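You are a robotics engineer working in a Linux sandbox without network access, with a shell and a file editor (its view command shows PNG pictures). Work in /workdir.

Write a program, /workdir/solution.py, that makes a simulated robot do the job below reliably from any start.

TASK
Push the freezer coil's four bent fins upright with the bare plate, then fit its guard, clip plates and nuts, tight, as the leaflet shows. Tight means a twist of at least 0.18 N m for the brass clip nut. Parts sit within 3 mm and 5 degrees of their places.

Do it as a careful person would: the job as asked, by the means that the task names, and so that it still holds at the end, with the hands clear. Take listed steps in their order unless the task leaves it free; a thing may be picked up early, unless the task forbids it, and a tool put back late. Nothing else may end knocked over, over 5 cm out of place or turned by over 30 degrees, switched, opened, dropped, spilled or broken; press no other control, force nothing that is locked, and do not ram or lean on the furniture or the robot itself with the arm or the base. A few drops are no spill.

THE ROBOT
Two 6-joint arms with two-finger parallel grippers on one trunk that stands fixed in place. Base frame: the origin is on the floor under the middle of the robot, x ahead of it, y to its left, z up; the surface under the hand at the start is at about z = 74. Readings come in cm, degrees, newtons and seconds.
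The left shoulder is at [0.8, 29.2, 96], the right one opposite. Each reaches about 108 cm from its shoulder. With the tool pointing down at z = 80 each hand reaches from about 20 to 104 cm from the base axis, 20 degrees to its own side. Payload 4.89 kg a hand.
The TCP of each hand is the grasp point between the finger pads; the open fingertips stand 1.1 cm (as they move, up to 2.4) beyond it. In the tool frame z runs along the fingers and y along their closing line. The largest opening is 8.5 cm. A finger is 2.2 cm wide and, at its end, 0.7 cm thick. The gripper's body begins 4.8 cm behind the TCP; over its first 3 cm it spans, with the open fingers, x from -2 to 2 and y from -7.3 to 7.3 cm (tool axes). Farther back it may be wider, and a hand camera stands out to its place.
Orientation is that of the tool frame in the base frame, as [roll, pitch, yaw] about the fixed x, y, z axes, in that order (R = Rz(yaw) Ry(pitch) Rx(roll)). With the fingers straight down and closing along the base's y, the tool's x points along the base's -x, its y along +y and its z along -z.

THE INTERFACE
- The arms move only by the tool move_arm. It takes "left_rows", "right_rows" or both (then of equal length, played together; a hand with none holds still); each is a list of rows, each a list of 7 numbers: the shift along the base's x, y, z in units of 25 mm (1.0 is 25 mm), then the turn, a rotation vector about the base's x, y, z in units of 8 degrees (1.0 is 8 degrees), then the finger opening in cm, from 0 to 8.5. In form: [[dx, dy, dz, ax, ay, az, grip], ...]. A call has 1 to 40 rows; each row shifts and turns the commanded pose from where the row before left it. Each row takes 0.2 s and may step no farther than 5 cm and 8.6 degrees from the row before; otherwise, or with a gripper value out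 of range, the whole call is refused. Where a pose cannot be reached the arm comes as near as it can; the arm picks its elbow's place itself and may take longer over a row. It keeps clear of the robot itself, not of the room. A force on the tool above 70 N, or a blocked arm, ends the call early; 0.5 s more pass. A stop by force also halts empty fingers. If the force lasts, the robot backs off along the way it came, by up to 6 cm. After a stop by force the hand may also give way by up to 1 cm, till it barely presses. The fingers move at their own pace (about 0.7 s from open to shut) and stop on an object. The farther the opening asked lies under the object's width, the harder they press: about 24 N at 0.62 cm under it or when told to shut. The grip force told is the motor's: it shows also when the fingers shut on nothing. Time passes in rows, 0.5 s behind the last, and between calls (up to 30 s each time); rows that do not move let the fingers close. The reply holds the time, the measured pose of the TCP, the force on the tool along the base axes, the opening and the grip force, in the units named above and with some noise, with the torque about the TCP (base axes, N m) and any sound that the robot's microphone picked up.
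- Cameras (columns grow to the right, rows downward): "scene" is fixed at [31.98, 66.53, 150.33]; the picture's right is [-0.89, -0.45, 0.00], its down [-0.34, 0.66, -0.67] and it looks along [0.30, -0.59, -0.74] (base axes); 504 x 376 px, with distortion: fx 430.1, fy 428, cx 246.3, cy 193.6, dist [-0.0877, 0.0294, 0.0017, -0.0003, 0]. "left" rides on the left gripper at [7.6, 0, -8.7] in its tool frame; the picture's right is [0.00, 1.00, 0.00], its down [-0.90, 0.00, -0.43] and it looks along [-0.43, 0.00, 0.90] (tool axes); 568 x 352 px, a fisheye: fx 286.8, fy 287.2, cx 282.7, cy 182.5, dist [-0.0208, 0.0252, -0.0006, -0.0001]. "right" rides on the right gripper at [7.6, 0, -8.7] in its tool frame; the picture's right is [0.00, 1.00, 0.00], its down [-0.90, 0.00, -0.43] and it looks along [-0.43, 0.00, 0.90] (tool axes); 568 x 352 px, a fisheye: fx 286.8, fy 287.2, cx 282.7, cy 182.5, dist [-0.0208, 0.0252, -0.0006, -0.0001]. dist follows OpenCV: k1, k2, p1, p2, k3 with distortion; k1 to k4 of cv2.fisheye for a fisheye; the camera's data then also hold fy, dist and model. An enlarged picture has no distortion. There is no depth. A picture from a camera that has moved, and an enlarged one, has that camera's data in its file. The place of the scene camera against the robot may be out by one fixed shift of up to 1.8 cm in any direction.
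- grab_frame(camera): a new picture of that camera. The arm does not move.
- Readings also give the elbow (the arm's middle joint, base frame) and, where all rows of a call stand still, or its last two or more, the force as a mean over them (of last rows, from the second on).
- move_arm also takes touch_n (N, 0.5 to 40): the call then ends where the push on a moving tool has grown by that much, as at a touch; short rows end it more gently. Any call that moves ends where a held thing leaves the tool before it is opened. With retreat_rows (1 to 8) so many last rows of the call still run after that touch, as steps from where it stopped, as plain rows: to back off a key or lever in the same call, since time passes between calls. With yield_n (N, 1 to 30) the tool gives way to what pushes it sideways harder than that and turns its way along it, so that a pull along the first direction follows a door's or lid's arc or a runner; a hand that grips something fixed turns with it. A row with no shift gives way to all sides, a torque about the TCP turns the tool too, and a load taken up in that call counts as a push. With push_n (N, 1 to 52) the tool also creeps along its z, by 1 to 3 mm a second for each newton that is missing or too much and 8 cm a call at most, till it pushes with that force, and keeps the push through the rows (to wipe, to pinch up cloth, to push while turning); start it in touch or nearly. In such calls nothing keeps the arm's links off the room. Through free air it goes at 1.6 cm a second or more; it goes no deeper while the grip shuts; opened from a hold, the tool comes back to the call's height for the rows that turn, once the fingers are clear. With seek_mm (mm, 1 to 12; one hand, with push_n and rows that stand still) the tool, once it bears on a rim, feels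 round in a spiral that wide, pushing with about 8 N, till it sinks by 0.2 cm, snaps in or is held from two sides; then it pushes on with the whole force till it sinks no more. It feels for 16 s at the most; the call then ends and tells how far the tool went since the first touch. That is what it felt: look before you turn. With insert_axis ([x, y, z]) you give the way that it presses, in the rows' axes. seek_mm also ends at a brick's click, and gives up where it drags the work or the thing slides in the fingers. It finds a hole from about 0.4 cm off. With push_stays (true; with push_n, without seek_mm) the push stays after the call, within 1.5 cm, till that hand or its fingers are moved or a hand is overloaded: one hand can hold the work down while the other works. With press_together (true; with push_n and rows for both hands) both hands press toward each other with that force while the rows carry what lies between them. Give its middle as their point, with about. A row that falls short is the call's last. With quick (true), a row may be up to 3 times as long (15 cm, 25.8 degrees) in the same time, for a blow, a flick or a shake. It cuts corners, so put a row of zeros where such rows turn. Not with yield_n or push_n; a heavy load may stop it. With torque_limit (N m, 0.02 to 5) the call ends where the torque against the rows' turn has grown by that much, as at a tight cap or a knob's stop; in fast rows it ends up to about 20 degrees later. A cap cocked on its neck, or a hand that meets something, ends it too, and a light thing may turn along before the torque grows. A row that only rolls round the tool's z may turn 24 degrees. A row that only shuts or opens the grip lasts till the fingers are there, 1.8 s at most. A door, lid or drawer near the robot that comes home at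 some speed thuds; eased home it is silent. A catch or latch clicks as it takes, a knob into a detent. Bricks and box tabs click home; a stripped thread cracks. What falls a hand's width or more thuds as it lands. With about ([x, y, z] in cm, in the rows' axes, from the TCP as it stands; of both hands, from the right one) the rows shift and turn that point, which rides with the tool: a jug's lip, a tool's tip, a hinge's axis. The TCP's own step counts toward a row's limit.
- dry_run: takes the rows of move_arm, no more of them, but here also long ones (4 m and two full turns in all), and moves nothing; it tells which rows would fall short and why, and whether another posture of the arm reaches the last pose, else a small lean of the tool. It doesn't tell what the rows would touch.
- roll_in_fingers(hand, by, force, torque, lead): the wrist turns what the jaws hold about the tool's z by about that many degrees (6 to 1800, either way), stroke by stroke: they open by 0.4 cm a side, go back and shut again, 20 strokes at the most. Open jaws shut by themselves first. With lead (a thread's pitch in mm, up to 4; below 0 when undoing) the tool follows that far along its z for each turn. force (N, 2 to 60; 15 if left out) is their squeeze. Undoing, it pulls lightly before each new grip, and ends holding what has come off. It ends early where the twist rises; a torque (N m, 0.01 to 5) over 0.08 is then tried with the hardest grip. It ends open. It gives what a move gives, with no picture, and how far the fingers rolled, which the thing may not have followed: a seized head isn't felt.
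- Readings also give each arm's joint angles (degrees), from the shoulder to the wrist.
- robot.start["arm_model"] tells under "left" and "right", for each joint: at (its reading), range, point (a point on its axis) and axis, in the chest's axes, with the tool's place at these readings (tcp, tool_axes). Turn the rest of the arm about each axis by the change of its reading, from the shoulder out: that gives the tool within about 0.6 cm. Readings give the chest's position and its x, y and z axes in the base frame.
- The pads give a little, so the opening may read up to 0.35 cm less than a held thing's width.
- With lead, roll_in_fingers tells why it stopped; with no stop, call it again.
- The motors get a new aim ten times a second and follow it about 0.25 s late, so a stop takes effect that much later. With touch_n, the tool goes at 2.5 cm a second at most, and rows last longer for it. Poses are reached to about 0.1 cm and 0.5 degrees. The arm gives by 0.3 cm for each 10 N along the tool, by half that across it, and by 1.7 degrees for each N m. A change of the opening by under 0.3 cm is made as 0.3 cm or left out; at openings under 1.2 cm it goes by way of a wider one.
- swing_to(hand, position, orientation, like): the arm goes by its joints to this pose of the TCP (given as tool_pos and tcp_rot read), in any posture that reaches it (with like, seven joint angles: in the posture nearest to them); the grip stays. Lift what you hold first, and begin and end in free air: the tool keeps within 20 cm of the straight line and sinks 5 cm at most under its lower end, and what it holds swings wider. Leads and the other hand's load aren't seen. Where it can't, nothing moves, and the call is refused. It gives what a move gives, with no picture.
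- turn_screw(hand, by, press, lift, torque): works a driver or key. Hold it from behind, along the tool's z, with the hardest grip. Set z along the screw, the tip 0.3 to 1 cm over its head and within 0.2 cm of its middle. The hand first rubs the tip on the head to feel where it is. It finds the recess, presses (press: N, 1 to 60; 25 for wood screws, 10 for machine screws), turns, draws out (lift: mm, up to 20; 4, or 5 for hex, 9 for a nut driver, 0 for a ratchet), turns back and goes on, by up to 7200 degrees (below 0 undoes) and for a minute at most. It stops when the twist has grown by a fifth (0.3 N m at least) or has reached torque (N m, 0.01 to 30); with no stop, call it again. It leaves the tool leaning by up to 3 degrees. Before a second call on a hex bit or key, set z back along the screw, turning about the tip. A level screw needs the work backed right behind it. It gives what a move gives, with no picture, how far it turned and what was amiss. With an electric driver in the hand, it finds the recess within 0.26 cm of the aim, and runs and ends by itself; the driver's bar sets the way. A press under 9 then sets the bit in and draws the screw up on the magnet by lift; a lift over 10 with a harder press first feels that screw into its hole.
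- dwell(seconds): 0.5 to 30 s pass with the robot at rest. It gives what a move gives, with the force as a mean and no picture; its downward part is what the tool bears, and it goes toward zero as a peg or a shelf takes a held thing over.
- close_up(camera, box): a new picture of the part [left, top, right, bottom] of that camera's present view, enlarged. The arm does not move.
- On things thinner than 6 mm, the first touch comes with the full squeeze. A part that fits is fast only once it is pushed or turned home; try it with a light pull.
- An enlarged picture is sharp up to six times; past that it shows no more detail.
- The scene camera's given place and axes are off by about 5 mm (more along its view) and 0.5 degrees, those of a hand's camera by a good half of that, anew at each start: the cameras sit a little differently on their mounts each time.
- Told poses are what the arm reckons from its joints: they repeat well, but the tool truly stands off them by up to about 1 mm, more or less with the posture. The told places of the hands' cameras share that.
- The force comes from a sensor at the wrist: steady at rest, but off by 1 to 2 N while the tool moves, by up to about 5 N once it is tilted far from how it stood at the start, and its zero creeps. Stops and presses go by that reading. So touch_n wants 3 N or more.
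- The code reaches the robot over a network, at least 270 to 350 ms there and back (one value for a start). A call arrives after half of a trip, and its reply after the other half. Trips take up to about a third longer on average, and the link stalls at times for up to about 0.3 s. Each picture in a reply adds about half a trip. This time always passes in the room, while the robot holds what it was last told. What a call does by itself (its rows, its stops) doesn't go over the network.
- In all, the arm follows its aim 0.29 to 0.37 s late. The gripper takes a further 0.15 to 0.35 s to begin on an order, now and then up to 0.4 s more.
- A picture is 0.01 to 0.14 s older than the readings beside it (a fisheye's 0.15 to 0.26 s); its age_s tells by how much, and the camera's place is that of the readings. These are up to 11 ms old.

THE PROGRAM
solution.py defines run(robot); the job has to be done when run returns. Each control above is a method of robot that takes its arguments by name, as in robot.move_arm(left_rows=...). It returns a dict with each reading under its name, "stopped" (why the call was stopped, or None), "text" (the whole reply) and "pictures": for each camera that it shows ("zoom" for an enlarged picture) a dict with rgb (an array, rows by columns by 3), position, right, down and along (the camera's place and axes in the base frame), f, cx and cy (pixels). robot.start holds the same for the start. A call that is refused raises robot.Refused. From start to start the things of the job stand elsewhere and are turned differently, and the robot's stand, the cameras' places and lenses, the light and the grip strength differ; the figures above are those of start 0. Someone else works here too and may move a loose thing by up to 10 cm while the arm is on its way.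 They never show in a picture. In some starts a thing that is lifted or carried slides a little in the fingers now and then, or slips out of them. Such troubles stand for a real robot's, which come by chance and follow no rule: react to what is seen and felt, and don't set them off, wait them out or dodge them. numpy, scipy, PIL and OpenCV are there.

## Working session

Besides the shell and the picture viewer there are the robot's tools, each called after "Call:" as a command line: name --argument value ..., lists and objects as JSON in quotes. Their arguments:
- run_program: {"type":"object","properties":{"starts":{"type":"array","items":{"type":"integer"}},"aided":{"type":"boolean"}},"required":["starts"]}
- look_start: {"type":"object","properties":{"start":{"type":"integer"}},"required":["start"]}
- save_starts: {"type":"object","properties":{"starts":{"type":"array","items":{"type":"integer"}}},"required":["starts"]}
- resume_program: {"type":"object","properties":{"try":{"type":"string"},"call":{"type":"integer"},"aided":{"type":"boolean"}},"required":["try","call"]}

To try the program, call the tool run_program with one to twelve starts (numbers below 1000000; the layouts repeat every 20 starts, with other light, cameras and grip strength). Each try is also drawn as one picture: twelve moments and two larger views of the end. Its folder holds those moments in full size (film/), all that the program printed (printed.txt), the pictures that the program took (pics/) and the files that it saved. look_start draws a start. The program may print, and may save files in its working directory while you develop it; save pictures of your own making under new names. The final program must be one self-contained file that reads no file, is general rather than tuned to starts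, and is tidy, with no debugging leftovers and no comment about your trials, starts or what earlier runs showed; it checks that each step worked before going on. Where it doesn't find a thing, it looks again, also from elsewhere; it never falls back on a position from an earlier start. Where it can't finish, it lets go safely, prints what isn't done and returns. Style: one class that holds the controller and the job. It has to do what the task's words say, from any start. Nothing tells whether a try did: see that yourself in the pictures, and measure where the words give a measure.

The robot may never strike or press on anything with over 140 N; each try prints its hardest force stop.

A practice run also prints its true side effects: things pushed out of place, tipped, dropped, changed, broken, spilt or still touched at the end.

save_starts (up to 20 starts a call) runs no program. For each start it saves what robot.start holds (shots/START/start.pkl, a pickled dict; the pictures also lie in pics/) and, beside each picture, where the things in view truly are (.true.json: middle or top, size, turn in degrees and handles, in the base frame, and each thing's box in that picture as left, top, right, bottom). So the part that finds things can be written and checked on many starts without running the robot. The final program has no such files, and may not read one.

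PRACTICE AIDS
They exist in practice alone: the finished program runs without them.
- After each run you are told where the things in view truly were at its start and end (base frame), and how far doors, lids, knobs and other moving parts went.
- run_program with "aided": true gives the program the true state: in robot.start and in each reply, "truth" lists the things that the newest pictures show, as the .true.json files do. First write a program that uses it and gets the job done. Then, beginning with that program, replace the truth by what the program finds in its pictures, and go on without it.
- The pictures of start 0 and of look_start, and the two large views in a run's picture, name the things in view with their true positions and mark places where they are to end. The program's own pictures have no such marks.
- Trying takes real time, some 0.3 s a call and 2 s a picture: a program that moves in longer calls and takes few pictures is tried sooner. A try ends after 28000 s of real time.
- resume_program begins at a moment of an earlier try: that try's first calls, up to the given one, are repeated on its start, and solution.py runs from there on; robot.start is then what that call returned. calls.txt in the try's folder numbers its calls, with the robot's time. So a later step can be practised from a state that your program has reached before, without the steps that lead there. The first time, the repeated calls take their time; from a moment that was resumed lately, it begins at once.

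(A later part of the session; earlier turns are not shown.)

```bash
cd /workdir && cat dev/p1_head.py dev/p2*.py dev/p3*.py
```

```text
"""Straightens a freezer coil's fins, then fits its guard, clip plates and nuts.

Lengths are in cm and angles in degrees. Poses are 4 x 4 matrices. Things are found by
matching their outlines in the pictures of the hand cameras.
"""
from contextlib import suppress
from itertools import product, takewhile
from types import SimpleNamespace

import cv2
import numpy as np
from numpy.linalg import inv, norm
from scipy.ndimage import gaussian_filter1d
from scipy.optimize import least_squares
from scipy.spatial.distance import directed_hausdorff
from scipy.spatial.transform import Rotation


def frame(x=0.0, y=0.0, z=0.0, yaw=0.0, pitch=0.0, roll=0.0):
    pose = np.eye(4)
    pose[:3, :3] = Rotation.from_euler("xyz", [roll, pitch, yaw], degrees=True).as_matrix()
    pose[:3, 3] = x, y, z
    return pose


def nudge(step):
    """The pose made of a shift and a rotation vector."""
    pose = np.eye(4)
    pose[:3, :3] = cv2.Rodrigues(np.radians(step[3:6]))[0]
    pose[:3, 3] = step[:3]
    return pose


def carry(pose, points):
    return np.asarray(points, float) @ pose[:3, :3].T + pose[:3, 3]


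def turn_of(pose):
    return Rotation.from_matrix(pose[:3, :3]).as_rotvec(degrees=True)


def yaw_of(pose):
    return np.degrees(np.arctan2(-pose[0, 1], pose[1, 1]))


def tilt_of(pose):
    return np.degrees(np.arccos(np.clip(pose[2, 2], -1, 1)))


def wrap(angle):
    return (angle + 180) % 360 - 180


def outline(*paths, piece=1.0, wire=0.0):
    """Short pieces along paths, a row each: start, end, and the wire's width (0 for an edge)."""
    rows = []
    for path in paths:
        for start, end in zip(path, path[1:]):
            count = max(1, round(norm(np.subtract(end, start)) / piece))
            stops = np.linspace(start, end, count + 1)
            rows += [[*a, *b, wire] for a, b in zip(stops, stops[1:])]
    return np.array(rows)


def rectangle(x, y):
    return [(-x, -y, 0), (x, -y, 0), (x, y, 0), (-x, y, 0), (-x, -y, 0)]


def ring(radius, z, sides=24):
    angles = np.linspace(0, 2 * np.pi, sides + 1)
    return [(radius * np.cos(a), radius * np.sin(a), z) for a in angles]


def frame_along(edge):
    """The pose in the middle of an edge whose x runs along it."""
    x, y, z = np.subtract(edge[1], edge[0])
    return frame(*np.mean(edge, 0), np.degrees(np.arctan2(y, x)), np.degrees(np.arctan2(-z, np.hypot(x, y))))


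def fingertip_hold(lean, turn):
    """A hold from above that leans about the closing line, the fingers' lowest corners at the origin."""
    return frame(pitch=lean) @ frame(-1.1 * np.sign(lean), 0, 2.22, turn) @ DOWN


def nut_hold(lean):
    """A hold on a nut's head that leans from its axis; from the collar's side the fingertips stop short of its top."""
    hold = frame(z=0.3, pitch=lean) @ frame(z=1.45) @ DOWN
    return frame(z=(0.5 - carry(hold, FINGERTIPS)[:, 2].max()) * (abs(lean) > 100)) @ hold


def release_pose(place, hold):
    """The tool pose for letting a part go at a place, with the fingertips above the guard's wires."""
    tips = carry(place @ hold, FINGERTIPS)[:, 2].min()
    return frame(z=max(0, place[2, 3] + 0.35 - tips)) @ place @ hold


def corners(pose, model, margin=1.0):
    """Points round an outline, to frame it in a picture."""
    ends = model[:, :6].reshape(-1, 3)
    return carry(pose, list(product(*np.linspace(ends.min(0) - margin, ends.max(0) + margin, 3).T)))


def sample(image, pixels):
    flat = pixels.reshape(-1, pixels.shape[-2], 2).astype(np.float32)
    values = [cv2.remap(image, rows, None, cv2.INTER_LINEAR, borderMode=cv2.BORDER_REPLICATE)
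              for rows in np.array_split(flat, 1 + len(flat) // 30000)]
    return np.vstack(values).reshape(*pixels.shape[:-1], -1)


DOWN = np.diag([-1.0, 1.0, -1.0, 1.0])
CAMERA = np.array([7.6, 0.0, -8.7])
FINGERTIPS = [(-1.1, 0, 2.22), (1.1, 0, 2.22)]
SEARCH_DISTANCE = 38.0
SIDES = {"left": 1, "right": -1}
OTHER = {"left": "right", "right": "left"}
ARM_BASES = {"left": np.array([6.0, 42.0, 96.0]), "right": np.array([6.0, -42.0, 96.0])}
ARM_REACH = 81.2

# Balls (x, y, z, radius) round the hand, in the tool frame; a finger's y counts from its pad.
FINGER_BALLS = np.array([(x, 0.35, z, 0.5) for x in (-0.75, 0, 0.75) for z in (2.1, 1.2)]
                        + [(x, 0.65, z, 0.85) for x in (-0.5, 0.5) for z in (0, -1.2)]
                        + [(x, y, z, 1.1) for x in (-1.1, 1.1)
                           for y, z in ((1.6, -2.2), (2.7, -2.6), (3.2, -4.1), (3.7, -5.7), (4.2, -7.3))])
BODY_BALLS = np.array([(0, y, z, 2.7) for y in (-2.4, 0, 2.4) for z in (-6.6, -9)]
                      + [(0, 0, z, 4.6) for z in (-13, -17, -21)]
                      + [(-4.2, 0, -10, 3), (5, 0, -11, 2.5), (8.1, 0, -9.9, 3)])

# The coil's frame lies in the top of its flanges, x along the fins and away from the robot.
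FLANGE_HEIGHT = 81.9
FIN_TOP = -0.35
BOARD_TOP = -7.03
BOARD_EDGES = -17, 12
BENCH_TOP = -7.9
FLANGES = outline(*[[(-10.75, s * 8.13, 0), (10.75, s * 8.13, 0), (10.75, s * 15.15, 0),
                     (-10.75, s * 15.15, 0), (-10.75, s * 8.13, 0)] for s in (1, -1)], piece=1.2)
FINS = outline(*[[(-8, y, FIN_TOP), (8, y, FIN_TOP)] for y in (-7, -6, -4, -3, -1, 0, 2, 3, 4, 6, 7)],
               piece=2.7, wire=0.07)
COIL = np.vstack([FLANGES, FINS])
FLAP = outline([(-2.4, 0, FIN_TOP), (2.4, 0, FIN_TOP)], piece=0.6, wire=0.07)
# Each bent flap: its middle along the fin, the fin's place, and the side that it leans to.
FLAPS = ((-4.45, 5, -1), (4.25, 1, 1), (-3.25, -2, 1), (3.55, -5, -1))
STUDS = (frame(-6.15, 12.41), frame(-6.15, -12.41))
STANDS = (frame(0, -21.5, -4.1), frame(0, -30.5, -4.1))
SLOT = frame(-11.5, -30.5, -3.45)
SLOT_DEPTH = 3.55
HOLDER = outline(rectangle(3.0, 1.4), rectangle(2.11, 0.14), piece=0.5)

# Boxes round what stands on the bench, in the coil's frame: lowest corner, highest corner, weight.
FIXED_BOXES = [(-23, -90, -20, 70, 90, BENCH_TOP, 1),
               (BOARD_EDGES[0], -36, -8, BOARD_EDGES[1], 36, BOARD_TOP, 1),
               (-10.75, -15.15, -8, 10.75, 15.15, 0.4, 1),                              # the coil
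               *[(-6.5, y - 0.3, 0, -5.8, y + 0.3, 1.8, 1) for y in (12.4, -12.4)],     # its studs
               *[(-4.45, y - 1, -8, 10.5, y + 1, -3.8, 1) for y in (-21.5, -30.5)],     # the clip plates' stands
               (-14.5, -31.9, -8, -8.5, -29.1, -3.45, 1),                               # the bare plate's holder
               (-30, -90, -8, 30, -41, -4, 1),                                          # the shirts
               *[(14 + 0.36 * h, y, -8, 40, 29, h - 3.5, weight)                        # the leaflet and its margin
                 for y, weight in ((-19, 1), (-27, 0.1)) for h in range(0, 23, 2)]]
STANDING_PLATE_BOX = (-13.8, -30.8, -8, -9.2, -29.8, 7.4, 1)
GUARD_TAB_BOX = (-2.3, -0.3, 0, 2.3, 0.3, 2.7, 1)

# A loose part has an outline, some long edges to seek it by, plain points on its faces, holds with a
# cost each, a depth by which the fingers go beyond a hold where they are free to, its doubt in the
# fingers (as in CoilFitter.fit), and lookouts in the coil's frame.

# The guard's frame lies in the middle of its wires, z towards its tab.
GUARD = SimpleNamespace(
    name="guard", hand="left", width=0.4, opening=2.4, depth=0, steepest=50, doubt=(0.2, 0.5, 0.5, 3, 1, 1),
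    outline=outline(*[[(x, -9.25, 0), (x, 9.25, 0)] for x in np.linspace(-8.55, 8.55, 7)],
                    *[[(-8.55, y, 0), (8.55, y, 0)] for y in (-9.25, -3.55, 3.55, 9.25)],
                    *[[(-1.2, s * 9.25, 0), (-1.2, s * 13.57, 0), (1.2, s * 13.57, 0), (1.2, s * 9.25, 0)]
                      for s in (1, -1)], piece=1.4, wire=0.28),
    edges=[[(8.55, -9.25, 0), (8.55, 9.25, 0)], [(-8.55, 9.25, 0), (8.55, 9.25, 0)]],
    plain=[],
    holds=[(frame(z=2.9, yaw=turn) @ DOWN, 0) for turn in (90, -90)],
    lookouts=[(0, 31), (0, 12), (0, 46), (-12, 31), (14, 36), (0, -8)])
GUARD_SEAT = frame(z=0.14)

# A clip plate's frame lies under its hole, x towards its bridge.
CLIP = SimpleNamespace(
    name="clip plate", hand="right", width=4.4, opening=5.6, depth=0.6, steepest=70, doubt=(0.3, 0.1, 0.3, 1, 4, 1),
    outline=outline(*[[(x, s * y, 0.1) for x, y in ((-4.17, 0), (-4.17, 1.61), (-3.78, 2), (2.7, 2))] for s in (1, -1)],
                    *[[(2.75, s * 2.21, 0.1), (3.5, s * 2.21, 0.48), (8.7, s * 2.21, 0.48)] for s in (1, -1)],
                    [(9.3, -2.21, 0.1), (10.2, -2.21, 0.1), (10.2, 2.21, 0.1), (9.3, 2.21, 0.1)],
                    *[[(x, -2, 0.6), (x, 2, 0.6)] for x in (3.7, 8.5)], ring(0.4, 0.1, 6), piece=0.7),
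    edges=[[(start, s * y, z), (end, s * y, z)]
           for start, end, y, z in ((-3.8, 2.7, 2, 0.1), (3.5, 8.7, 2.2, 0.5)) for s in (1, -1)],
    plain=[(x, y, 0.1 + 0.5 * (x > 3)) for x in (-3.2, -2.2, -1.2, 1.2, 2, 5, 6.2, 7.6) for y in (-1.3, 0, 1.3)],
    holds=[(frame(x + 0.95 * (lean != 0), 0, 0.03) @ fingertip_hold(lean, turn), abs(lean) / 12 + x / 4)
           for x in (3.35, 5.2, 7.0) for lean in (0, -15, 15, -30, 30) for turn in (0, 180)],
    lookouts=[(3, -26), (0, -8), (0, 10), (-12, -22), (5, -40), (-14, 0), (0, 26), (16, -26)])
CLIP_RESTS = [frame(6, -26, -4.1, turn) @ frame(-3) for turn in (90, -90)]

# The bare plate's frame lies in its tip, z along it; its bridge stands out towards y.
BRIDGE_RISE = 0.38
BLADE_HOLD = frame(0, BRIDGE_RISE, 11.1) @ DOWN
# Its tip is carried so low that it cannot slide all the way out of the fingers.
BLADE_CLEARANCE = 0.9
BLADE_SPOT = frame(-2, 12.6)
BLADE_ROUTE = [frame(x, y, BLADE_CLEARANCE) for x, y in ((-11.5, -21), (-2, -15.8), (-2, 12.6))]
PLATE_RIM = outline([(-2, 0, 7.3), (-2, 0, 0.38), (-1.62, 0, 0), (1.62, 0, 0), (2, 0, 0.38), (2, 0, 7.3)],
                    *[[(s * 2.22, BRIDGE_RISE, 8.5), (s * 2.22, BRIDGE_RISE, 12.7)] for s in (1, -1)],
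                    [(-2.22, 0, 13.4), (-2.22, 0, 14.35), (2.22, 0, 14.35), (2.22, 0, 13.4)], piece=0.6)
PLATE_CREASES = outline(*[[(-1.5, y, z), (1.5, y, z)] for y, z in ((0, 7.6), (BRIDGE_RISE, 8.35))], piece=0.6)
BARE_PLATE = SimpleNamespace(
    name="bare plate", hand="right", width=0.2, opening=2.0, depth=0, steepest=180, doubt=(0.1, 0.6, 0.3, 4, 1, 1),
    outline=np.vstack([PLATE_RIM, PLATE_CREASES]),
    edges=[[(s * x, y, start), (s * x, y, end)]
           for start, end, x, y in ((0.4, 7.6, 2, 0), (8.3, 12.8, 2.2, BRIDGE_RISE)) for s in (1, -1)],
    plain=[(x, BRIDGE_RISE * (z > 8), z) for z in (2.5, 3.5, 4.5, 5.5, 6.5, 9.4, 10.6, 11.8) for x in (-1.2, 0, 1.2)],
    lookouts=[(-8, -26), (-3, -8), (-3, 10), (-3, 26), (-8, -42), (8, -26)])
# The same plate where it has fallen over, to be taken by its edges from either face.
FALLEN_PLATE = SimpleNamespace(**{**vars(BARE_PLATE), "width": 4.15, "opening": 5.6, "depth": 1.4}, holds=[
    (frame(0, y, z, face, -90) @ fingertip_hold(lean, turn), turn / 180 + z / 10)
    for face, y, places in ((-90, 0, (8.6, 11.8)), (90, 0.3, (6.6, 9.5, 13.4))) for z in places
    for lean in (-30, -15, 0, 15, 30, 45, 60) for turn in (0, 180)])
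PLATE_RESTS = [frame(-1.5, -4, 0.05, 0, 0, 90), frame(-1.5, -4, 0.45, 180, 0, -90)]

# A nut's frame lies in the middle of its head, z away from its collar.
NUT_FOOT = 1.1
NUT = SimpleNamespace(
    name="nut", hand="right", width=2.7, opening=4.0, depth=0, doubt=(0.3, 0.1, 0.3, 1, 5, 0.01),
    outline=outline(ring(1.25, 0.6), ring(0.335, 0.6, 12), piece=0.3),
    lookouts=[(-15, -4), (-13, -24), (5, -29), (17, -26), (-15, 14), (-2, -8), (-2, 10), (-8, -42), (10, -42), (0, 27)])
NUT_BACK = outline(ring(1.25, -0.6), ring(0.42, -NUT_FOOT, 12), piece=0.3)
NUT_HULL = np.vstack([ring(1.25, 0.6), ring(1.35, 0.5), ring(1.35, -0.5), ring(1.25, -0.6), ring(0.775, -NUT_FOOT)])
NUT_SEAT = frame(z=0.1 + NUT_FOOT)
NUT_GAP = 0.33  # a nut that is seen higher above its seat than this is not home
# A nut is turned over on the right clip plate's pad; from each of these rests it goes to an earlier one.
NUT_RESTS = [frame(0, -12.41, 0.62 + height, yaw, pitch)
             for height, yaw, pitch in ((NUT_FOOT, 0, 0), (1.35, -90, 90), (1.35, 180, 90), (0.6, 0, 180))]
NUT_TORQUES = (0.3,) * 5 + (0.23,) * 3  # N m; the lower one is for fingers too weak for the higher


class Unfinished(Exception):
    """A step that could not be done."""


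class CoilFitter:
    def __init__(self, robot):
        self.robot = robot
        self.state = dict(robot.start)
        self.lens = {hand: robot.start["pictures"][hand] for hand in SIDES}
        self.aim = {hand: self.tool(hand) for hand in SIDES}
        self.grip = {hand: 8.5 for hand in SIDES}
        self.mount = {hand: np.eye(4) for hand in SIDES}
        self.coil = {}           # the coil's pose, as each arm reckons it
        self.bias = {}           # how a single view from above differs from that
        self.cast = np.zeros(3)  # the right camera's colour cast
        self.boxes = set(FIXED_BOXES)
        self.part = None         # the part in the fingers,
        self.held = None         # its pose in the tool frame,
        self.origin = None       # and where it was taken from
        self.lost = []           # where a part last left the fingers, in the coil's frame
        self.missed = []         # grasps that did not work
        self.bent = list(FLAPS)
        self.tight = set()
    # ---- Moving

    def tool(self, hand):
        roll, pitch, yaw = self.state[hand + "_tcp_rot"]
        return frame(*self.state[hand + "_tool_pos"], yaw, pitch, roll)

    def opening(self, hand):
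        return self.state[hand + "_opening"]

    def play(self, hand, rows, **options):
        """Plays rows and keeps track of the commanded pose. Returns why they stopped, if they did."""
        aim = self.aim[hand]
        for first in range(0, len(rows), 40):
            batch = [[float(value) for value in row] for row in rows[first:first + 40]]
            self.state = self.robot.move_arm(**{hand + "_rows": batch}, **options)
            for row in np.array(batch):
                aim[:3, 3] += 2.5 * row[:3]
                aim[:3, :3] = nudge(8 * row)[:3, :3] @ aim[:3, :3]
            if self.state["stopped"]:
                break
        tool = self.tool(hand)
        if self.state["stopped"] or norm(tool[:3, 3] - aim[:3, 3]) > 0.12:
            aim[:3, 3] = tool[:3, 3]
        else:
            aim[:3, 3] += 0.2 * (tool[:3, 3] - aim[:3, 3])
        if norm(turn_of(inv(aim) @ tool)) > 0.7:
            aim[:3, :3] = tool[:3, :3]
        if "left the tool" in (self.state["stopped"] or ""):
            raise Unfinished("a part slipped out of the fingers")
        return self.state["stopped"]

    def wrist(self, hand, pose):
        """The arm's heading at a tool pose, and points along its wrist from the hand to the forearm."""
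        centre = carry(pose, (0, 0, -24.2))
        x, y, _ = centre - ARM_BASES[hand]
        heading = np.arctan2(y, x) + SIDES[hand] * np.arcsin(min(1, 13.4 / np.hypot(x, y)))
        across = np.array([-np.sin(heading), np.cos(heading), 0])
        ahead = np.cross(pose[:3, 2], across)
        corner = centre - 10 * ahead / norm(ahead)
< truncated lines 296-509 >
...:
            share = (x - eye[0]) / np.minimum(rays[..., 0], -1e-6)
            y, z = np.abs(eye[1] + share * rays[..., 1]), eye[2] + share * rays[..., 2]
            links = (z < tip - 3.7) & (y > np.interp(z, (-7.3, tip - 3.7), (0.5, gap - 0.15)))
            pads = (z < tip) & (y > gap - 0.15) & (y < gap + 1.4) & (abs(x) < 1.5)
            seen &= ~((share < 1) & (links | pads | (z < -4.6)))
        return seen

    def plan_view(self, view, plane, half, cell):
        """A picture redrawn on a plane (columns along its x), and where it is valid."""
        x, y = np.meshgrid(*[np.arange(-h, h + cell / 2, cell) for h in half])
        points = carry(plane, np.stack([x, y, 0 * x], -1))
        return sample(view["rgb"], self.project(view, points)[0]), self.visible(view, points)

    def directions(self, image, wire):
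        """Which way the edges (or bright wires of a width in pixels) run, as doubled-angle vectors."""
        image = cv2.GaussianBlur(np.log(image + 25), (0, 0), max(0.8, wire / 2))
        if wire:
            grey = image.mean(2) * max(0.8, wire / 2) ** 2 / 4
            xx, yy, xy = (cv2.Sobel(grey, -1, *order) for order in ((2, 0), (0, 2), (1, 1)))
            field = np.dstack([yy - xx, -2 * xy]) * (xx + yy < 0)[..., None]
            return field / (norm(field, axis=2, keepdims=True) + 0.03)
        gx, gy = cv2.Sobel(image, -1, 1, 0) / 8, cv2.Sobel(image, -1, 0, 1) / 8
        field = np.dstack([(gx * gx - gy * gy).mean(2), (2 * gx * gy).mean(2)])
        return field / ((gx * gx + gy * gy).mean(2)[..., None] + 0.04 ** 2)

    def search(self, view, model, plane, half, yaws, cell, count=1):
        """The best places of a flat outline on a plane, as (score, pose)."""
        margin = norm(model[:, :2], axis=1).max() + 2 * cell
        pad = int(np.ceil(margin / cell))
        half = np.ceil(np.array(half) / cell) * cell
        image, valid = self.plan_view(view, plane, half + pad * cell, cell)
        field = self.directions(image, model[0, 6] / cell) * valid[..., None]
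        field = cv2.GaussianBlur(field.astype(np.float32), (0, 0), 0.8)
        shares = np.linspace(0.1, 0.9, 9)[:, None, None]
        scores = []
        for yaw in yaws:
            a, b = carry(frame(yaw=yaw), model[:, :3]), carry(frame(yaw=yaw), model[:, 3:6])
            angle = 2 * np.arctan2(b[:, 1] - a[:, 1], b[:, 0] - a[:, 0])
            weights = -np.column_stack([np.cos(angle), np.sin(angle)]) / (len(model) * len(shares))
            spots = np.rint((a + shares * (b - a)) / cell).astype(int) + pad
            template = np.zeros((2 * pad + 1, 2 * pad + 1, 2), np.float32)
            np.add.at(template, (spots[..., 1], spots[..., 0]), weights)
            scores.append(cv2.matchTemplate(field, template, cv2.TM_CCORR))
        scores, found = np.array(scores), []
        for _ in range(count):
            turn, row, column = np.unravel_index(scores.argmax(), scores.shape)
            place = frame(column * cell - half[0], row * cell - half[1], 0, yaws[turn])
            found.append((scores.max(), plane @ place))
            near = pad // 2 + 1
            scores[:, max(0, row - near):row + near, max(0, column - near):column + near] = -1
        return found

    def trace(self, view, model, pose, reach):
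        """Finds each visible piece of an outline within reach (cm) of where the pose puts it.

        Returns the pieces' middles on the thing, and their pixels, normals and contrasts.
        """
        middles = (model[:, :3] + model[:, 3:6]) / 2
        seen = self.visible(view, carry(pose, middles))
        model, middles = model[seen], middles[seen]
        if not len(model):
            return middles, np.zeros((0, 2)), np.zeros((0, 2)), np.zeros(0)
        a, b = (self.project(view, carry(pose, ends))[0] for ends in (model[:, :3], model[:, 3:6]))
        centres, depth = self.project(view, carry(pose, middles))
        scale = view["f"] / np.median(depth)
        normals = (b - a)[:, ::-1] * [-1, 1] / (norm(b - a, axis=1, keepdims=True) + 1e-9)
        reach = max(reach * scale, 2.0)
        span = np.ceil(reach + 4 + 1.5 * scale * model[:, 6].max())
        steps = np.arange(-span, span + 0.1, 0.5)
        lines = a[:, None] + np.linspace(0.1, 0.9, 7)[:, None] * (b - a)[:, None]
        profiles = sample(view["rgb"], lines[:, :, None] + steps[:, None] * normals[:, None, None]).mean(1)
        answers = 4 * norm(gaussian_filter1d(profiles, 1.8, axis=1, order=1), axis=2)
        for wire in set(model[:, 6]) - {0.0}:
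            chosen, width = model[:, 6] == wire, max(1.6, 0.9 * wire * scale)
            answers[chosen] = -3 * width ** 2 * gaussian_filter1d(profiles[chosen].mean(2), width, order=2)
        peaks = (answers > np.roll(answers, 1, 1)) & (answers >= np.roll(answers, -1, 1)) & (abs(steps) <= reach)
        merit = np.where(peaks, answers, 0) * np.exp(-(steps / reach) ** 2)
        best, each = merit.argmax(1).clip(1, len(steps) - 2), np.arange(len(model))
        before, peak, after = (answers[each, best + k] for k in (-1, 0, 1))
        offsets = steps[best] + 0.25 * (before - after) / np.minimum(before - 2 * peak + after, -1e-6)
        return middles, centres + offsets[:, None] * normals, normals, np.where(merit.max(1) > 0, peak, 0)

    def fit(self, views, model, pose, spread, reaches, calibrate=False):
        """Fits an outline to pictures. Returns its pose and the share of it that was confirmed.

        spread is the doubt about the given pose along and about its own axes. With calibrate
        the camera's seat on the hand is fitted too.
        """
        hand = views[0]["hand"]
        spread, step = np.array(spread, float), np.zeros(6)
        if calibrate:
            spread = np.r_[spread, 0.4, 0.4, 0.4, 0.3, 0.3, 0.3]
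            step = np.r_[step, self.mount[hand][:3, 3], turn_of(self.mount[hand])]

        def misses(step):
            mount = nudge(step[6:]) if calibrate else None
            placed = pose @ nudge(step)
            return np.concatenate([((self.project(view, carry(placed, points), mount)[0] - pixels)
                                    * normals).sum(1) for view, (points, pixels, normals, _) in zip(views, traces)])

        for reach in reaches:
            traces = [self.trace(view, model, pose @ nudge(step), reach) for view in views]
            clear = np.concatenate([trace[3] for trace in traces]) > 8
            if clear.sum() < 6:
                return pose, 0.0
            pixel = norm(views[0]["camera"][:3, 3] - pose[:3, 3]) / views[0]["f"]
            scale = max(0.6, 0.25 * reach / pixel)
            for _ in range(4):
                now = misses(step)
                slopes = np.column_stack([(misses(step + 1e-4 * unit) - now) / 1e-4 for unit in np.eye(len(step))])
                weighted = slopes.T * clear / (scale ** 2 + now ** 2)
                step = step - np.linalg.solve(weighted @ slopes + np.diag(spread ** -2.0),
                                              weighted @ now + step / spread ** 2)
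            if calibrate:
                self.mount[hand] = nudge(step[6:])
        confirmed = clear & (abs(misses(step)) < max(1.2, 0.04 / pixel))
        return pose @ nudge(step), confirmed.sum() / max(len(confirmed), 0.4 * len(model) * len(views))

    def sight_held(self):
        """Corrects the held part's place in the fingers."""
        part = self.part
        pose = self.tool(part.hand) @ self.held
        view = self.look(part.hand, corners(pose, part.outline))
        pose, share = self.fit([view], part.outline, pose, part.doubt, (0.5, 0.25, 0.1))
        if share < 0.45 or not self.holding():
            raise Unfinished(f"the {part.name} slipped in the fingers")
        self.held = inv(view["tool"]) @ pose

    # ---- Finding a flat part in any pose

    def edge_field(self, view, wire, blur):
        """The directions of a picture's edges or wires, blurred by so many cm."""
        scale = view["f"] / SEARCH_DISTANCE
        field = cv2.GaussianBlur(np.float32(self.directions(view["rgb"], wire * scale)), (0, 0), blur * scale)
        return np.pad(field[1:-1, 1:-1], ((1, 1), (1, 1), (0, 0)))

    def agreement(self, views, fields, starts, ends):
        """How well each row of pieces in space lies along the edges in some pictures."""
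        scores = []
        for view, field in zip(views, fields):
            a, b = self.project(view, starts)[0], self.project(view, ends)[0]
            angle = 2 * np.arctan2(b[..., 1] - a[..., 1], b[..., 0] - a[..., 0], dtype=np.float32)
            found = sample(field, (a + b) / 2)
            scores.append(np.clip(-found[..., 0] * np.cos(angle) - found[..., 1] * np.sin(angle), 0, 0.4).mean(-1))
        return np.mean(scores, 0)

    def edge_rays(self, view, field):
        """A camera's place, and its rays to the ends of the straight edges that have a plain side."""
        scale = view["f"] / SEARCH_DISTANCE
        found = cv2.createLineSegmentDetector().detect(np.uint8(view["rgb"].mean(2)))[0]
        rays = []
        for ends in [] if found is None else found.reshape(-1, 2, 2):
            length = norm(ends[1] - ends[0]) / scale
            aside = np.linspace(0.5, 1.5, 8)[:, None, None] * (ends[1] - ends[0])[::-1] * [-1, 1] / length
            strips = (sample(field, np.linspace(*ends, 9) + side * aside) for side in (1, -1))
            if length > 2.2 and min(norm(strip, axis=2).mean() for strip in strips) < 0.15:
                rays.append(np.c_[(ends - view["centre"]) / view["f"], (1, 1)])
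        camera = view["camera"] @ self.mount[view["hand"]]
        return camera[:3, 3], np.reshape(rays, (-1, 2, 3)) @ camera[:3, :3].T

    def edges_in_space(self, views, spot):
        """The ends of the straight edges that some pictures show round a spot, the surest first."""
        fields = [self.edge_field(view, 0, 0.04) for view in views]
        sights = [self.edge_rays(view, field) for view, field in zip(views, fields)]
        planes = np.vstack([np.cross(rays[:, 0], rays[:, 1]) for _, rays in sights])
        eyes = np.vstack([np.tile(eye, (len(rays), 1)) for eye, rays in sights])
        found = []
        for eye, pair in zip(eyes, np.vstack([rays for _, rays in sights])):
            depths = (planes * (eyes - eye)).sum(1, keepdims=True) / (planes @ pair.T + 1e-9)
            edges = eye + depths[..., None] * pair
            edges = edges[(abs(edges - spot - (0, 0, 5)) < (18, 18, 11)).all((1, 2))]
            if len(edges):
                stops = np.linspace(edges[:, 0], edges[:, 1], 13, axis=1)
                scores = self.agreement(views, fields, stops[:, :-1], stops[:, 1:])
                found.append((scores.max(), edges[scores.argmax()]))
        kept = []
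        for _, edge in sorted(found, key=lambda answer: -answer[0]):
            if all(min(norm(edge - other), norm(edge - other[::-1])) > 1 for other in kept):
                kept.append(edge)
        return kept

    def poses_on_edge(self, part, edge):
        """The poses above the bench that lay one of a part's long edges along an edge in space."""
        along, poses = frame_along(edge), []
        rolls = np.arange(0, 360, 26 / np.median(np.ptp(part.outline[:, :3], axis=0)))
        turns = along @ np.array([frame(yaw=yaw, roll=roll) for yaw in (0, 180) for roll in rolls])
        for own in np.array(part.edges):
            room = abs(norm(own[1] - own[0]) - norm(edge[1] - edge[0])) / 2 + 0.4
            laid = turns @ inv(frame_along(own))
            poses += [frame(*slide * along[:3, 0]) @ laid for slide in np.arange(-room, room, 0.4)]
        poses = np.vstack(poses)
        lowest = (poses[:, 2, :3] @ part.outline[:, :3].T).min(1) + poses[:, 2, 3]
        return poses[(poses[:, 2, 2] >= np.cos(np.radians(part.steepest))) & (lowest > FLANGE_HEIGHT + BENCH_TOP - 0.5)]

    def locate(self, part, views, spot):
        """The poses at which some pictures show a part round a spot, the surest first."""
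        def roughness(poses):
            if not part.plain:
                return np.zeros(len(poses))
            points = np.array([carry(pose, part.plain) for pose in poses])
            return np.mean([norm(sample(field, self.project(view, points)[0]), axis=2).mean(1)
                            for view, field in zip(views, fields)], 0)

        fields = [self.edge_field(view, part.outline[0, 6], 0.12) for view in views]
        pieces = part.outline[::len(part.outline) // 28]
        longest = np.ptp(part.outline[:, :3], axis=0).max() + 1
        guesses = []
        for edge in [edge for edge in self.edges_in_space(views, spot) if norm(edge[1] - edge[0]) < longest][:120]:
            poses = self.poses_on_edge(part, edge)
            if len(poses):
                ends = pieces[:, :6].reshape(-1, 3) @ poses[:, :3, :3].transpose(0, 2, 1) + poses[:, None, :3, 3]
                scores = self.agreement(views, fields, ends[:, ::2], ends[:, 1::2])
                best = np.argsort(scores)[-20:]
                scores = scores[best] - 0.5 * roughness(poses[best])
                guesses.append((scores.max(), poses[best[scores.argmax()]]))
        crosswise = abs((part.outline[:, 3:6] - part.outline[:, :3]) @ frame_along(part.edges[0])[:3, 0]) < 0.1
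        found = []
        for _, pose in sorted(guesses, key=lambda guess: -guess[0])[:30]:
            pose, share = self.fit(views, part.outline, pose, (0.5, 0.5, 0.5, 4, 4, 4), (0.5, 0.3, 0.15))
            _, cross_share = self.fit(views, part.outline[crosswise], pose, [0.001] * 6, (0.15,))
            found.append((min(share, cross_share + 0.2) - roughness([pose])[0], pose))
        kept = []
        for score, pose in sorted(found, key=lambda answer: -answer[0]):
            places = [corners(other, part.outline, 0) for other in (pose, *kept)]
            if score > 0.55 and all(directed_hausdorff(places[0], other)[0] > 3.5 for other in places[1:]):
                kept.append(pose)
        self.log("locate", part.name, [(round(float(c), 2), np.round(corners(inv(self.coil[part.hand]) @ p, part.outline).mean(0), 1).tolist(), round(tilt_of(p))) for c, p in sorted({round(c, 2): p for c, p in found}.items())[::-1][:5]])
        return kept

    def find(self, part, taken=()):
        """The poses of the parts of a kind at the first lookout that shows any away from the taken clip places."""
        coil = self.coil[part.hand]
        for x, y in self.lost + part.lookouts:
            area = carry(coil @ frame(x, y, -3), rectangle(16, 16)[:4])
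            views = [self.visit(part.hand, area, SEARCH_DISTANCE, yaw, 12, 14, 102) for yaw in (110, -110, 0)]
            poses = [pose for pose in self.locate(part, views, area.mean(0))
                     if all(directed_hausdorff(corners(pose, part.outline, 0),
                                               corners(coil @ place, CLIP.outline, 0))[0] > 1.2 for place in taken)]
            if poses:
                return poses
        raise Unfinished(f"no loose {part.name} was found")
```

```bash
cd /workdir && cat dev/p2_motion.py
```

```text
    # ---- Moving

    def tool(self, hand):
        roll, pitch, yaw = self.state[hand + "_tcp_rot"]
        return frame(*self.state[hand + "_tool_pos"], yaw, pitch, roll)

    def opening(self, hand):
        return self.state[hand + "_opening"]

    def play(self, hand, rows, **options):
        """Plays rows and keeps track of the commanded pose. Returns why they stopped, if they did."""
        aim = self.aim[hand]
        for first in range(0, len(rows), 40):
            batch = [[float(value) for value in row] for row in rows[first:first + 40]]
            self.state = self.robot.move_arm(**{hand + "_rows": batch}, **options)
            for row in np.array(batch):
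                aim[:3, 3] += 2.5 * row[:3]
                aim[:3, :3] = nudge(8 * row)[:3, :3] @ aim[:3, :3]
            if self.state["stopped"]:
                break
        tool = self.tool(hand)
        if self.state["stopped"] or norm(tool[:3, 3] - aim[:3, 3]) > 0.12:
            aim[:3, 3] = tool[:3, 3]
        else:
            aim[:3, 3] += 0.2 * (tool[:3, 3] - aim[:3, 3])
        if norm(turn_of(inv(aim) @ tool)) > 0.7:
            aim[:3, :3] = tool[:3, :3]
        if "left the tool" in (self.state["stopped"] or ""):
            raise Unfinished("a part slipped out of the fingers")
        return self.state["stopped"]

    def wrist(self, hand, pose):
        """The arm's heading at a tool pose, and points along its wrist from the hand to the forearm."""
        centre = carry(pose, (0, 0, -24.2))
        x, y, _ = centre - ARM_BASES[hand]
        heading = np.arctan2(y, x) + SIDES[hand] * np.arcsin(min(1, 13.4 / np.hypot(x, y)))
        across = np.array([-np.sin(heading), np.cos(heading), 0])
        ahead = np.cross(pose[:3, 2], across)
        corner = centre - 10 * ahead / norm(ahead)
        return np.degrees(heading), np.array([centre, *[corner + SIDES[hand] * k * across for k in (0, 6.7, 13.4)]])

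    def wrist_yaw(self, hand, pose):
        """The arm's heading at a tool pose, and how far the hand is turned from it."""
        heading = self.wrist(hand, pose)[0]
        return heading, wrap(yaw_of(pose) - heading)

    def overreach(self, hand, pose):
        return max(0, norm(self.wrist(hand, pose)[1][-1] - ARM_BASES[hand]) - ARM_REACH)

    def cramp(self, hand, pose):
        """How much farther ahead a pose has to lie for the arm to clear the trunk and the other arm."""
        x, y, z = self.wrist(hand, pose)[1][0]
        circles = ((ARM_BASES[hand], np.interp(z, (102, 124), (28, 21))), (ARM_BASES[OTHER[hand]], 33))
        limits = [base[0] + np.sqrt(max(0, radius ** 2 - (y - base[1]) ** 2)) for base, radius in circles]
        return max(x, 25, *limits) - x

    def within_reach(self, hand, pose):
        """A pose, shifted as far as it is out of reach or too near the robot."""
        inward = (ARM_BASES[hand] - pose[:3, 3]) * [1, 1, 0]
        for _ in range(60):
            if self.overreach(hand, pose):
                pose = frame(*0.5 * inward / norm(inward)) @ pose
        return frame(self.cramp(hand, pose)) @ pose

    def overlap(self, hand, centres, radii):
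        """How deep the deepest of some balls lies in what stands on the bench."""
        boxes = np.array(list(self.boxes))
        points = carry(inv(self.coil[hand]), centres)[:, None]
        outside = np.maximum(boxes[:, :3] - points, points - boxes[:, 3:6])
        gaps = norm(np.maximum(outside, 0), axis=2) + np.minimum(outside.max(2), 0)
        return max(0, ((np.reshape(radii, (-1, 1)) - gaps) * boxes[:, 6]).max())

    def crowding(self, hand, pose, opening):
        """How deep the hand, the wrist and a held part would lie in what stands on the bench."""
        finger = FINGER_BALLS + [0, opening / 2, 0, 0]
        balls = np.vstack([finger, finger * [1, -1, 1, 1], BODY_BALLS])
        if self.part and self.part.hand == hand:
            balls = np.vstack([balls, np.insert(carry(self.held, self.part.outline[:, :3]), 3, 0.35, axis=1)])
        return self.overlap(hand, np.vstack([carry(pose, balls[:, :3]), self.wrist(hand, pose)[1]]),
                            np.r_[balls[:, 3], [7.0] * 4])

    def awkwardness(self, hand, pose, opening):
        """A cost for coming to a pose along the fingers: crowding, reach, lean, twist and earlier misses."""
        way = [pose @ frame(z=-back) for back in (0, 2, 4)]
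        blocked = max(self.crowding(hand, step, opening) + self.overreach(hand, step) + self.cramp(hand, step) / 4
                      for step in way)
        lean = 180 - tilt_of(pose)
        twist = abs(self.wrist_yaw(hand, pose)[1])
        misses = sum(1 + (abs(np.diag(inv(pose) @ grasp)).min() > 0.97)
                     for grasp in self.missed if norm((pose - grasp)[:3, 3]) < 1.5)
        return 10 * blocked + (lean / 45) ** 4 + lean / 90 + twist / 900 + max(0, twist - 160) + misses

    def way(self, hand, start, goal, stride):
        """Poses along the straight way between two; it turns by the side that unwinds the wrist."""
        shift = goal[:3, 3] - start[:3, 3]
        swing = sum(self.wrist_yaw(hand, goal)) - sum(self.wrist_yaw(hand, start))
        tilt = turn_of(inv(frame(yaw=swing) @ start) @ goal)
        count = int(np.ceil(max(norm(shift) / stride, (abs(swing) + norm(tilt)) / 7.5, 1e-3)))
        poses = []
        for share in np.linspace(0, 1, count + 1):
            poses.append(frame(yaw=swing * share) @ start @ nudge(np.r_[0, 0, 0, tilt * share]))
            poses[-1][:3, 3] = start[:3, 3] + share * shift
        return poses

    def rows_to(self, hand, goal, speed):
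        way = self.way(hand, self.aim[hand], goal, 0.2 * speed)
        return [[*(b - a)[:3, 3] / 2.5, *turn_of(b @ inv(a)) / 8, self.grip[hand]] for a, b in zip(way, way[1:])]

    def rest(self, hand, count=2):
        return [[0, 0, 0, 0, 0, 0, self.grip[hand]]] * count

    def move(self, hand, goal, speed=15.0, **options):
        return self.play(hand, self.rows_to(hand, goal, speed) + self.rest(hand), **options)

    def shift(self, hand, step, speed=8.0, **options):
        return self.move(hand, frame(*step) @ self.aim[hand], speed, **options)

    def go(self, hand, goal, speed=15.0, slack=1.0):
        """A move through free air that has to arrive."""
        stopped = self.move(hand, goal, speed)
        if stopped or norm(self.tool(hand)[:3, 3] - goal[:3, 3]) > slack:
            raise Unfinished(f"the {hand} hand did not arrive ({stopped or 'out of reach'})")

    def travel(self, hand, goal, height=0.0, slack=1.0):
        """Goes up to a height that clears what stands on the bench, across, and down."""
        start = self.aim[hand].copy()
        if norm(goal - start) < 0.1:
            return
        height = max(height, goal[2, 3], start[2, 3])
        for height in np.arange(height, height + 17, 2):
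            up, over = (self.within_reach(hand, frame(z=height - pose[2, 3]) @ pose) for pose in (start, goal))
            if hand not in self.coil or not any(self.crowding(hand, pose, self.grip[hand])
                                                for pose in self.way(hand, up, over, 2.0)):
                break
        for pose in (up, over, goal):
            if norm(pose - self.aim[hand]) > 0.05:
                self.go(hand, pose, slack=slack)

    def lower(self, hand, goal, beyond=0.3, speed=1.0):
        """Goes to a pose and a little beyond it, till it touches. Returns how far short it stopped."""
        heading = (goal - self.aim[hand])[:3, 3]
        heading /= norm(heading)
        self.move(hand, frame(*beyond * heading) @ goal, speed, touch_n=3.5)
        return heading @ (goal - self.tool(hand))[:3, 3]

    def park(self, hand):
        middle = next(iter(self.coil.values()))[1, 3] if self.coil else 0.0
        self.travel(hand, frame(40, middle + SIDES[hand] * 48, 110) @ DOWN, 105, 10)

    # ---- Gripping

    def set_grip(self, hand, opening):
        if self.grip[hand] != opening:
            self.grip[hand] = opening
            self.play(hand, self.rest(hand, 5))

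    def holding(self):
        return self.part is not None and self.opening(self.part.hand) > self.grip[self.part.hand] + 0.08

    def approach(self, hand, grasp, back, opening, height=95.0):
        """Goes to some way short of a grasp, unless the hand has no room there."""
        if self.crowding(hand, grasp @ frame(z=-1), opening) > 1.2:
            raise Unfinished("a part lies where the fingers cannot get at it")
        self.travel(hand, grasp @ frame(z=-back), height)

    def pick(self, part, pose, grasp):
        """Goes on along the fingers to a grasp, grips a part, and lifts it a little."""
        hand = part.hand
        self.missed.append(grasp)
        self.set_grip(hand, part.opening)
        if self.lower(hand, grasp, part.depth, 1.5) > 0.4:
            raise Unfinished(f"the fingers met something on their way to the {part.name}")
        if self.state["stopped"]:
            self.move(hand, self.aim[hand] @ frame(z=-0.1), 1.0)
        self.set_grip(hand, max(0.0, part.width - 0.7))
        self.part, self.held, self.origin = part, inv(self.tool(hand)) @ pose, pose
        if not self.holding() or abs(self.opening(hand) - part.width) > 0.4:
            raise Unfinished(f"the fingers missed the {part.name}")
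        self.missed.pop()
        self.shift(hand, (0, 0, 2.5), 3)

    def release(self, hand, opening, back=4.0):
        """Opens the fingers and draws them back."""
        self.set_grip(hand, opening)
        self.part, self.lost = None, [(inv(self.coil[hand]) @ self.tool(hand))[:2, 3]]
        self.move(hand, self.aim[hand] @ frame(z=-back), 5)

    def let_go(self, hand):
        """Sets down what the hand may hold where it was taken from, opens, and goes up."""
        with suppress(Unfinished):
            if self.holding() and norm((self.tool(hand) @ self.held - self.origin)[:3, 3]) > 0.3:
                self.travel(hand, frame(z=4) @ self.origin @ inv(self.held))
        with suppress(Unfinished):
            if self.holding():
                self.shift(hand, (0, 0, -18), 2.5, touch_n=3.5)
        if self.part:
            self.release(hand, min(8.5, self.opening(hand) + 1.4))
        self.move(hand, self.within_reach(hand, frame(z=4) @ self.aim[hand] @ frame(z=-3)), 5)
```

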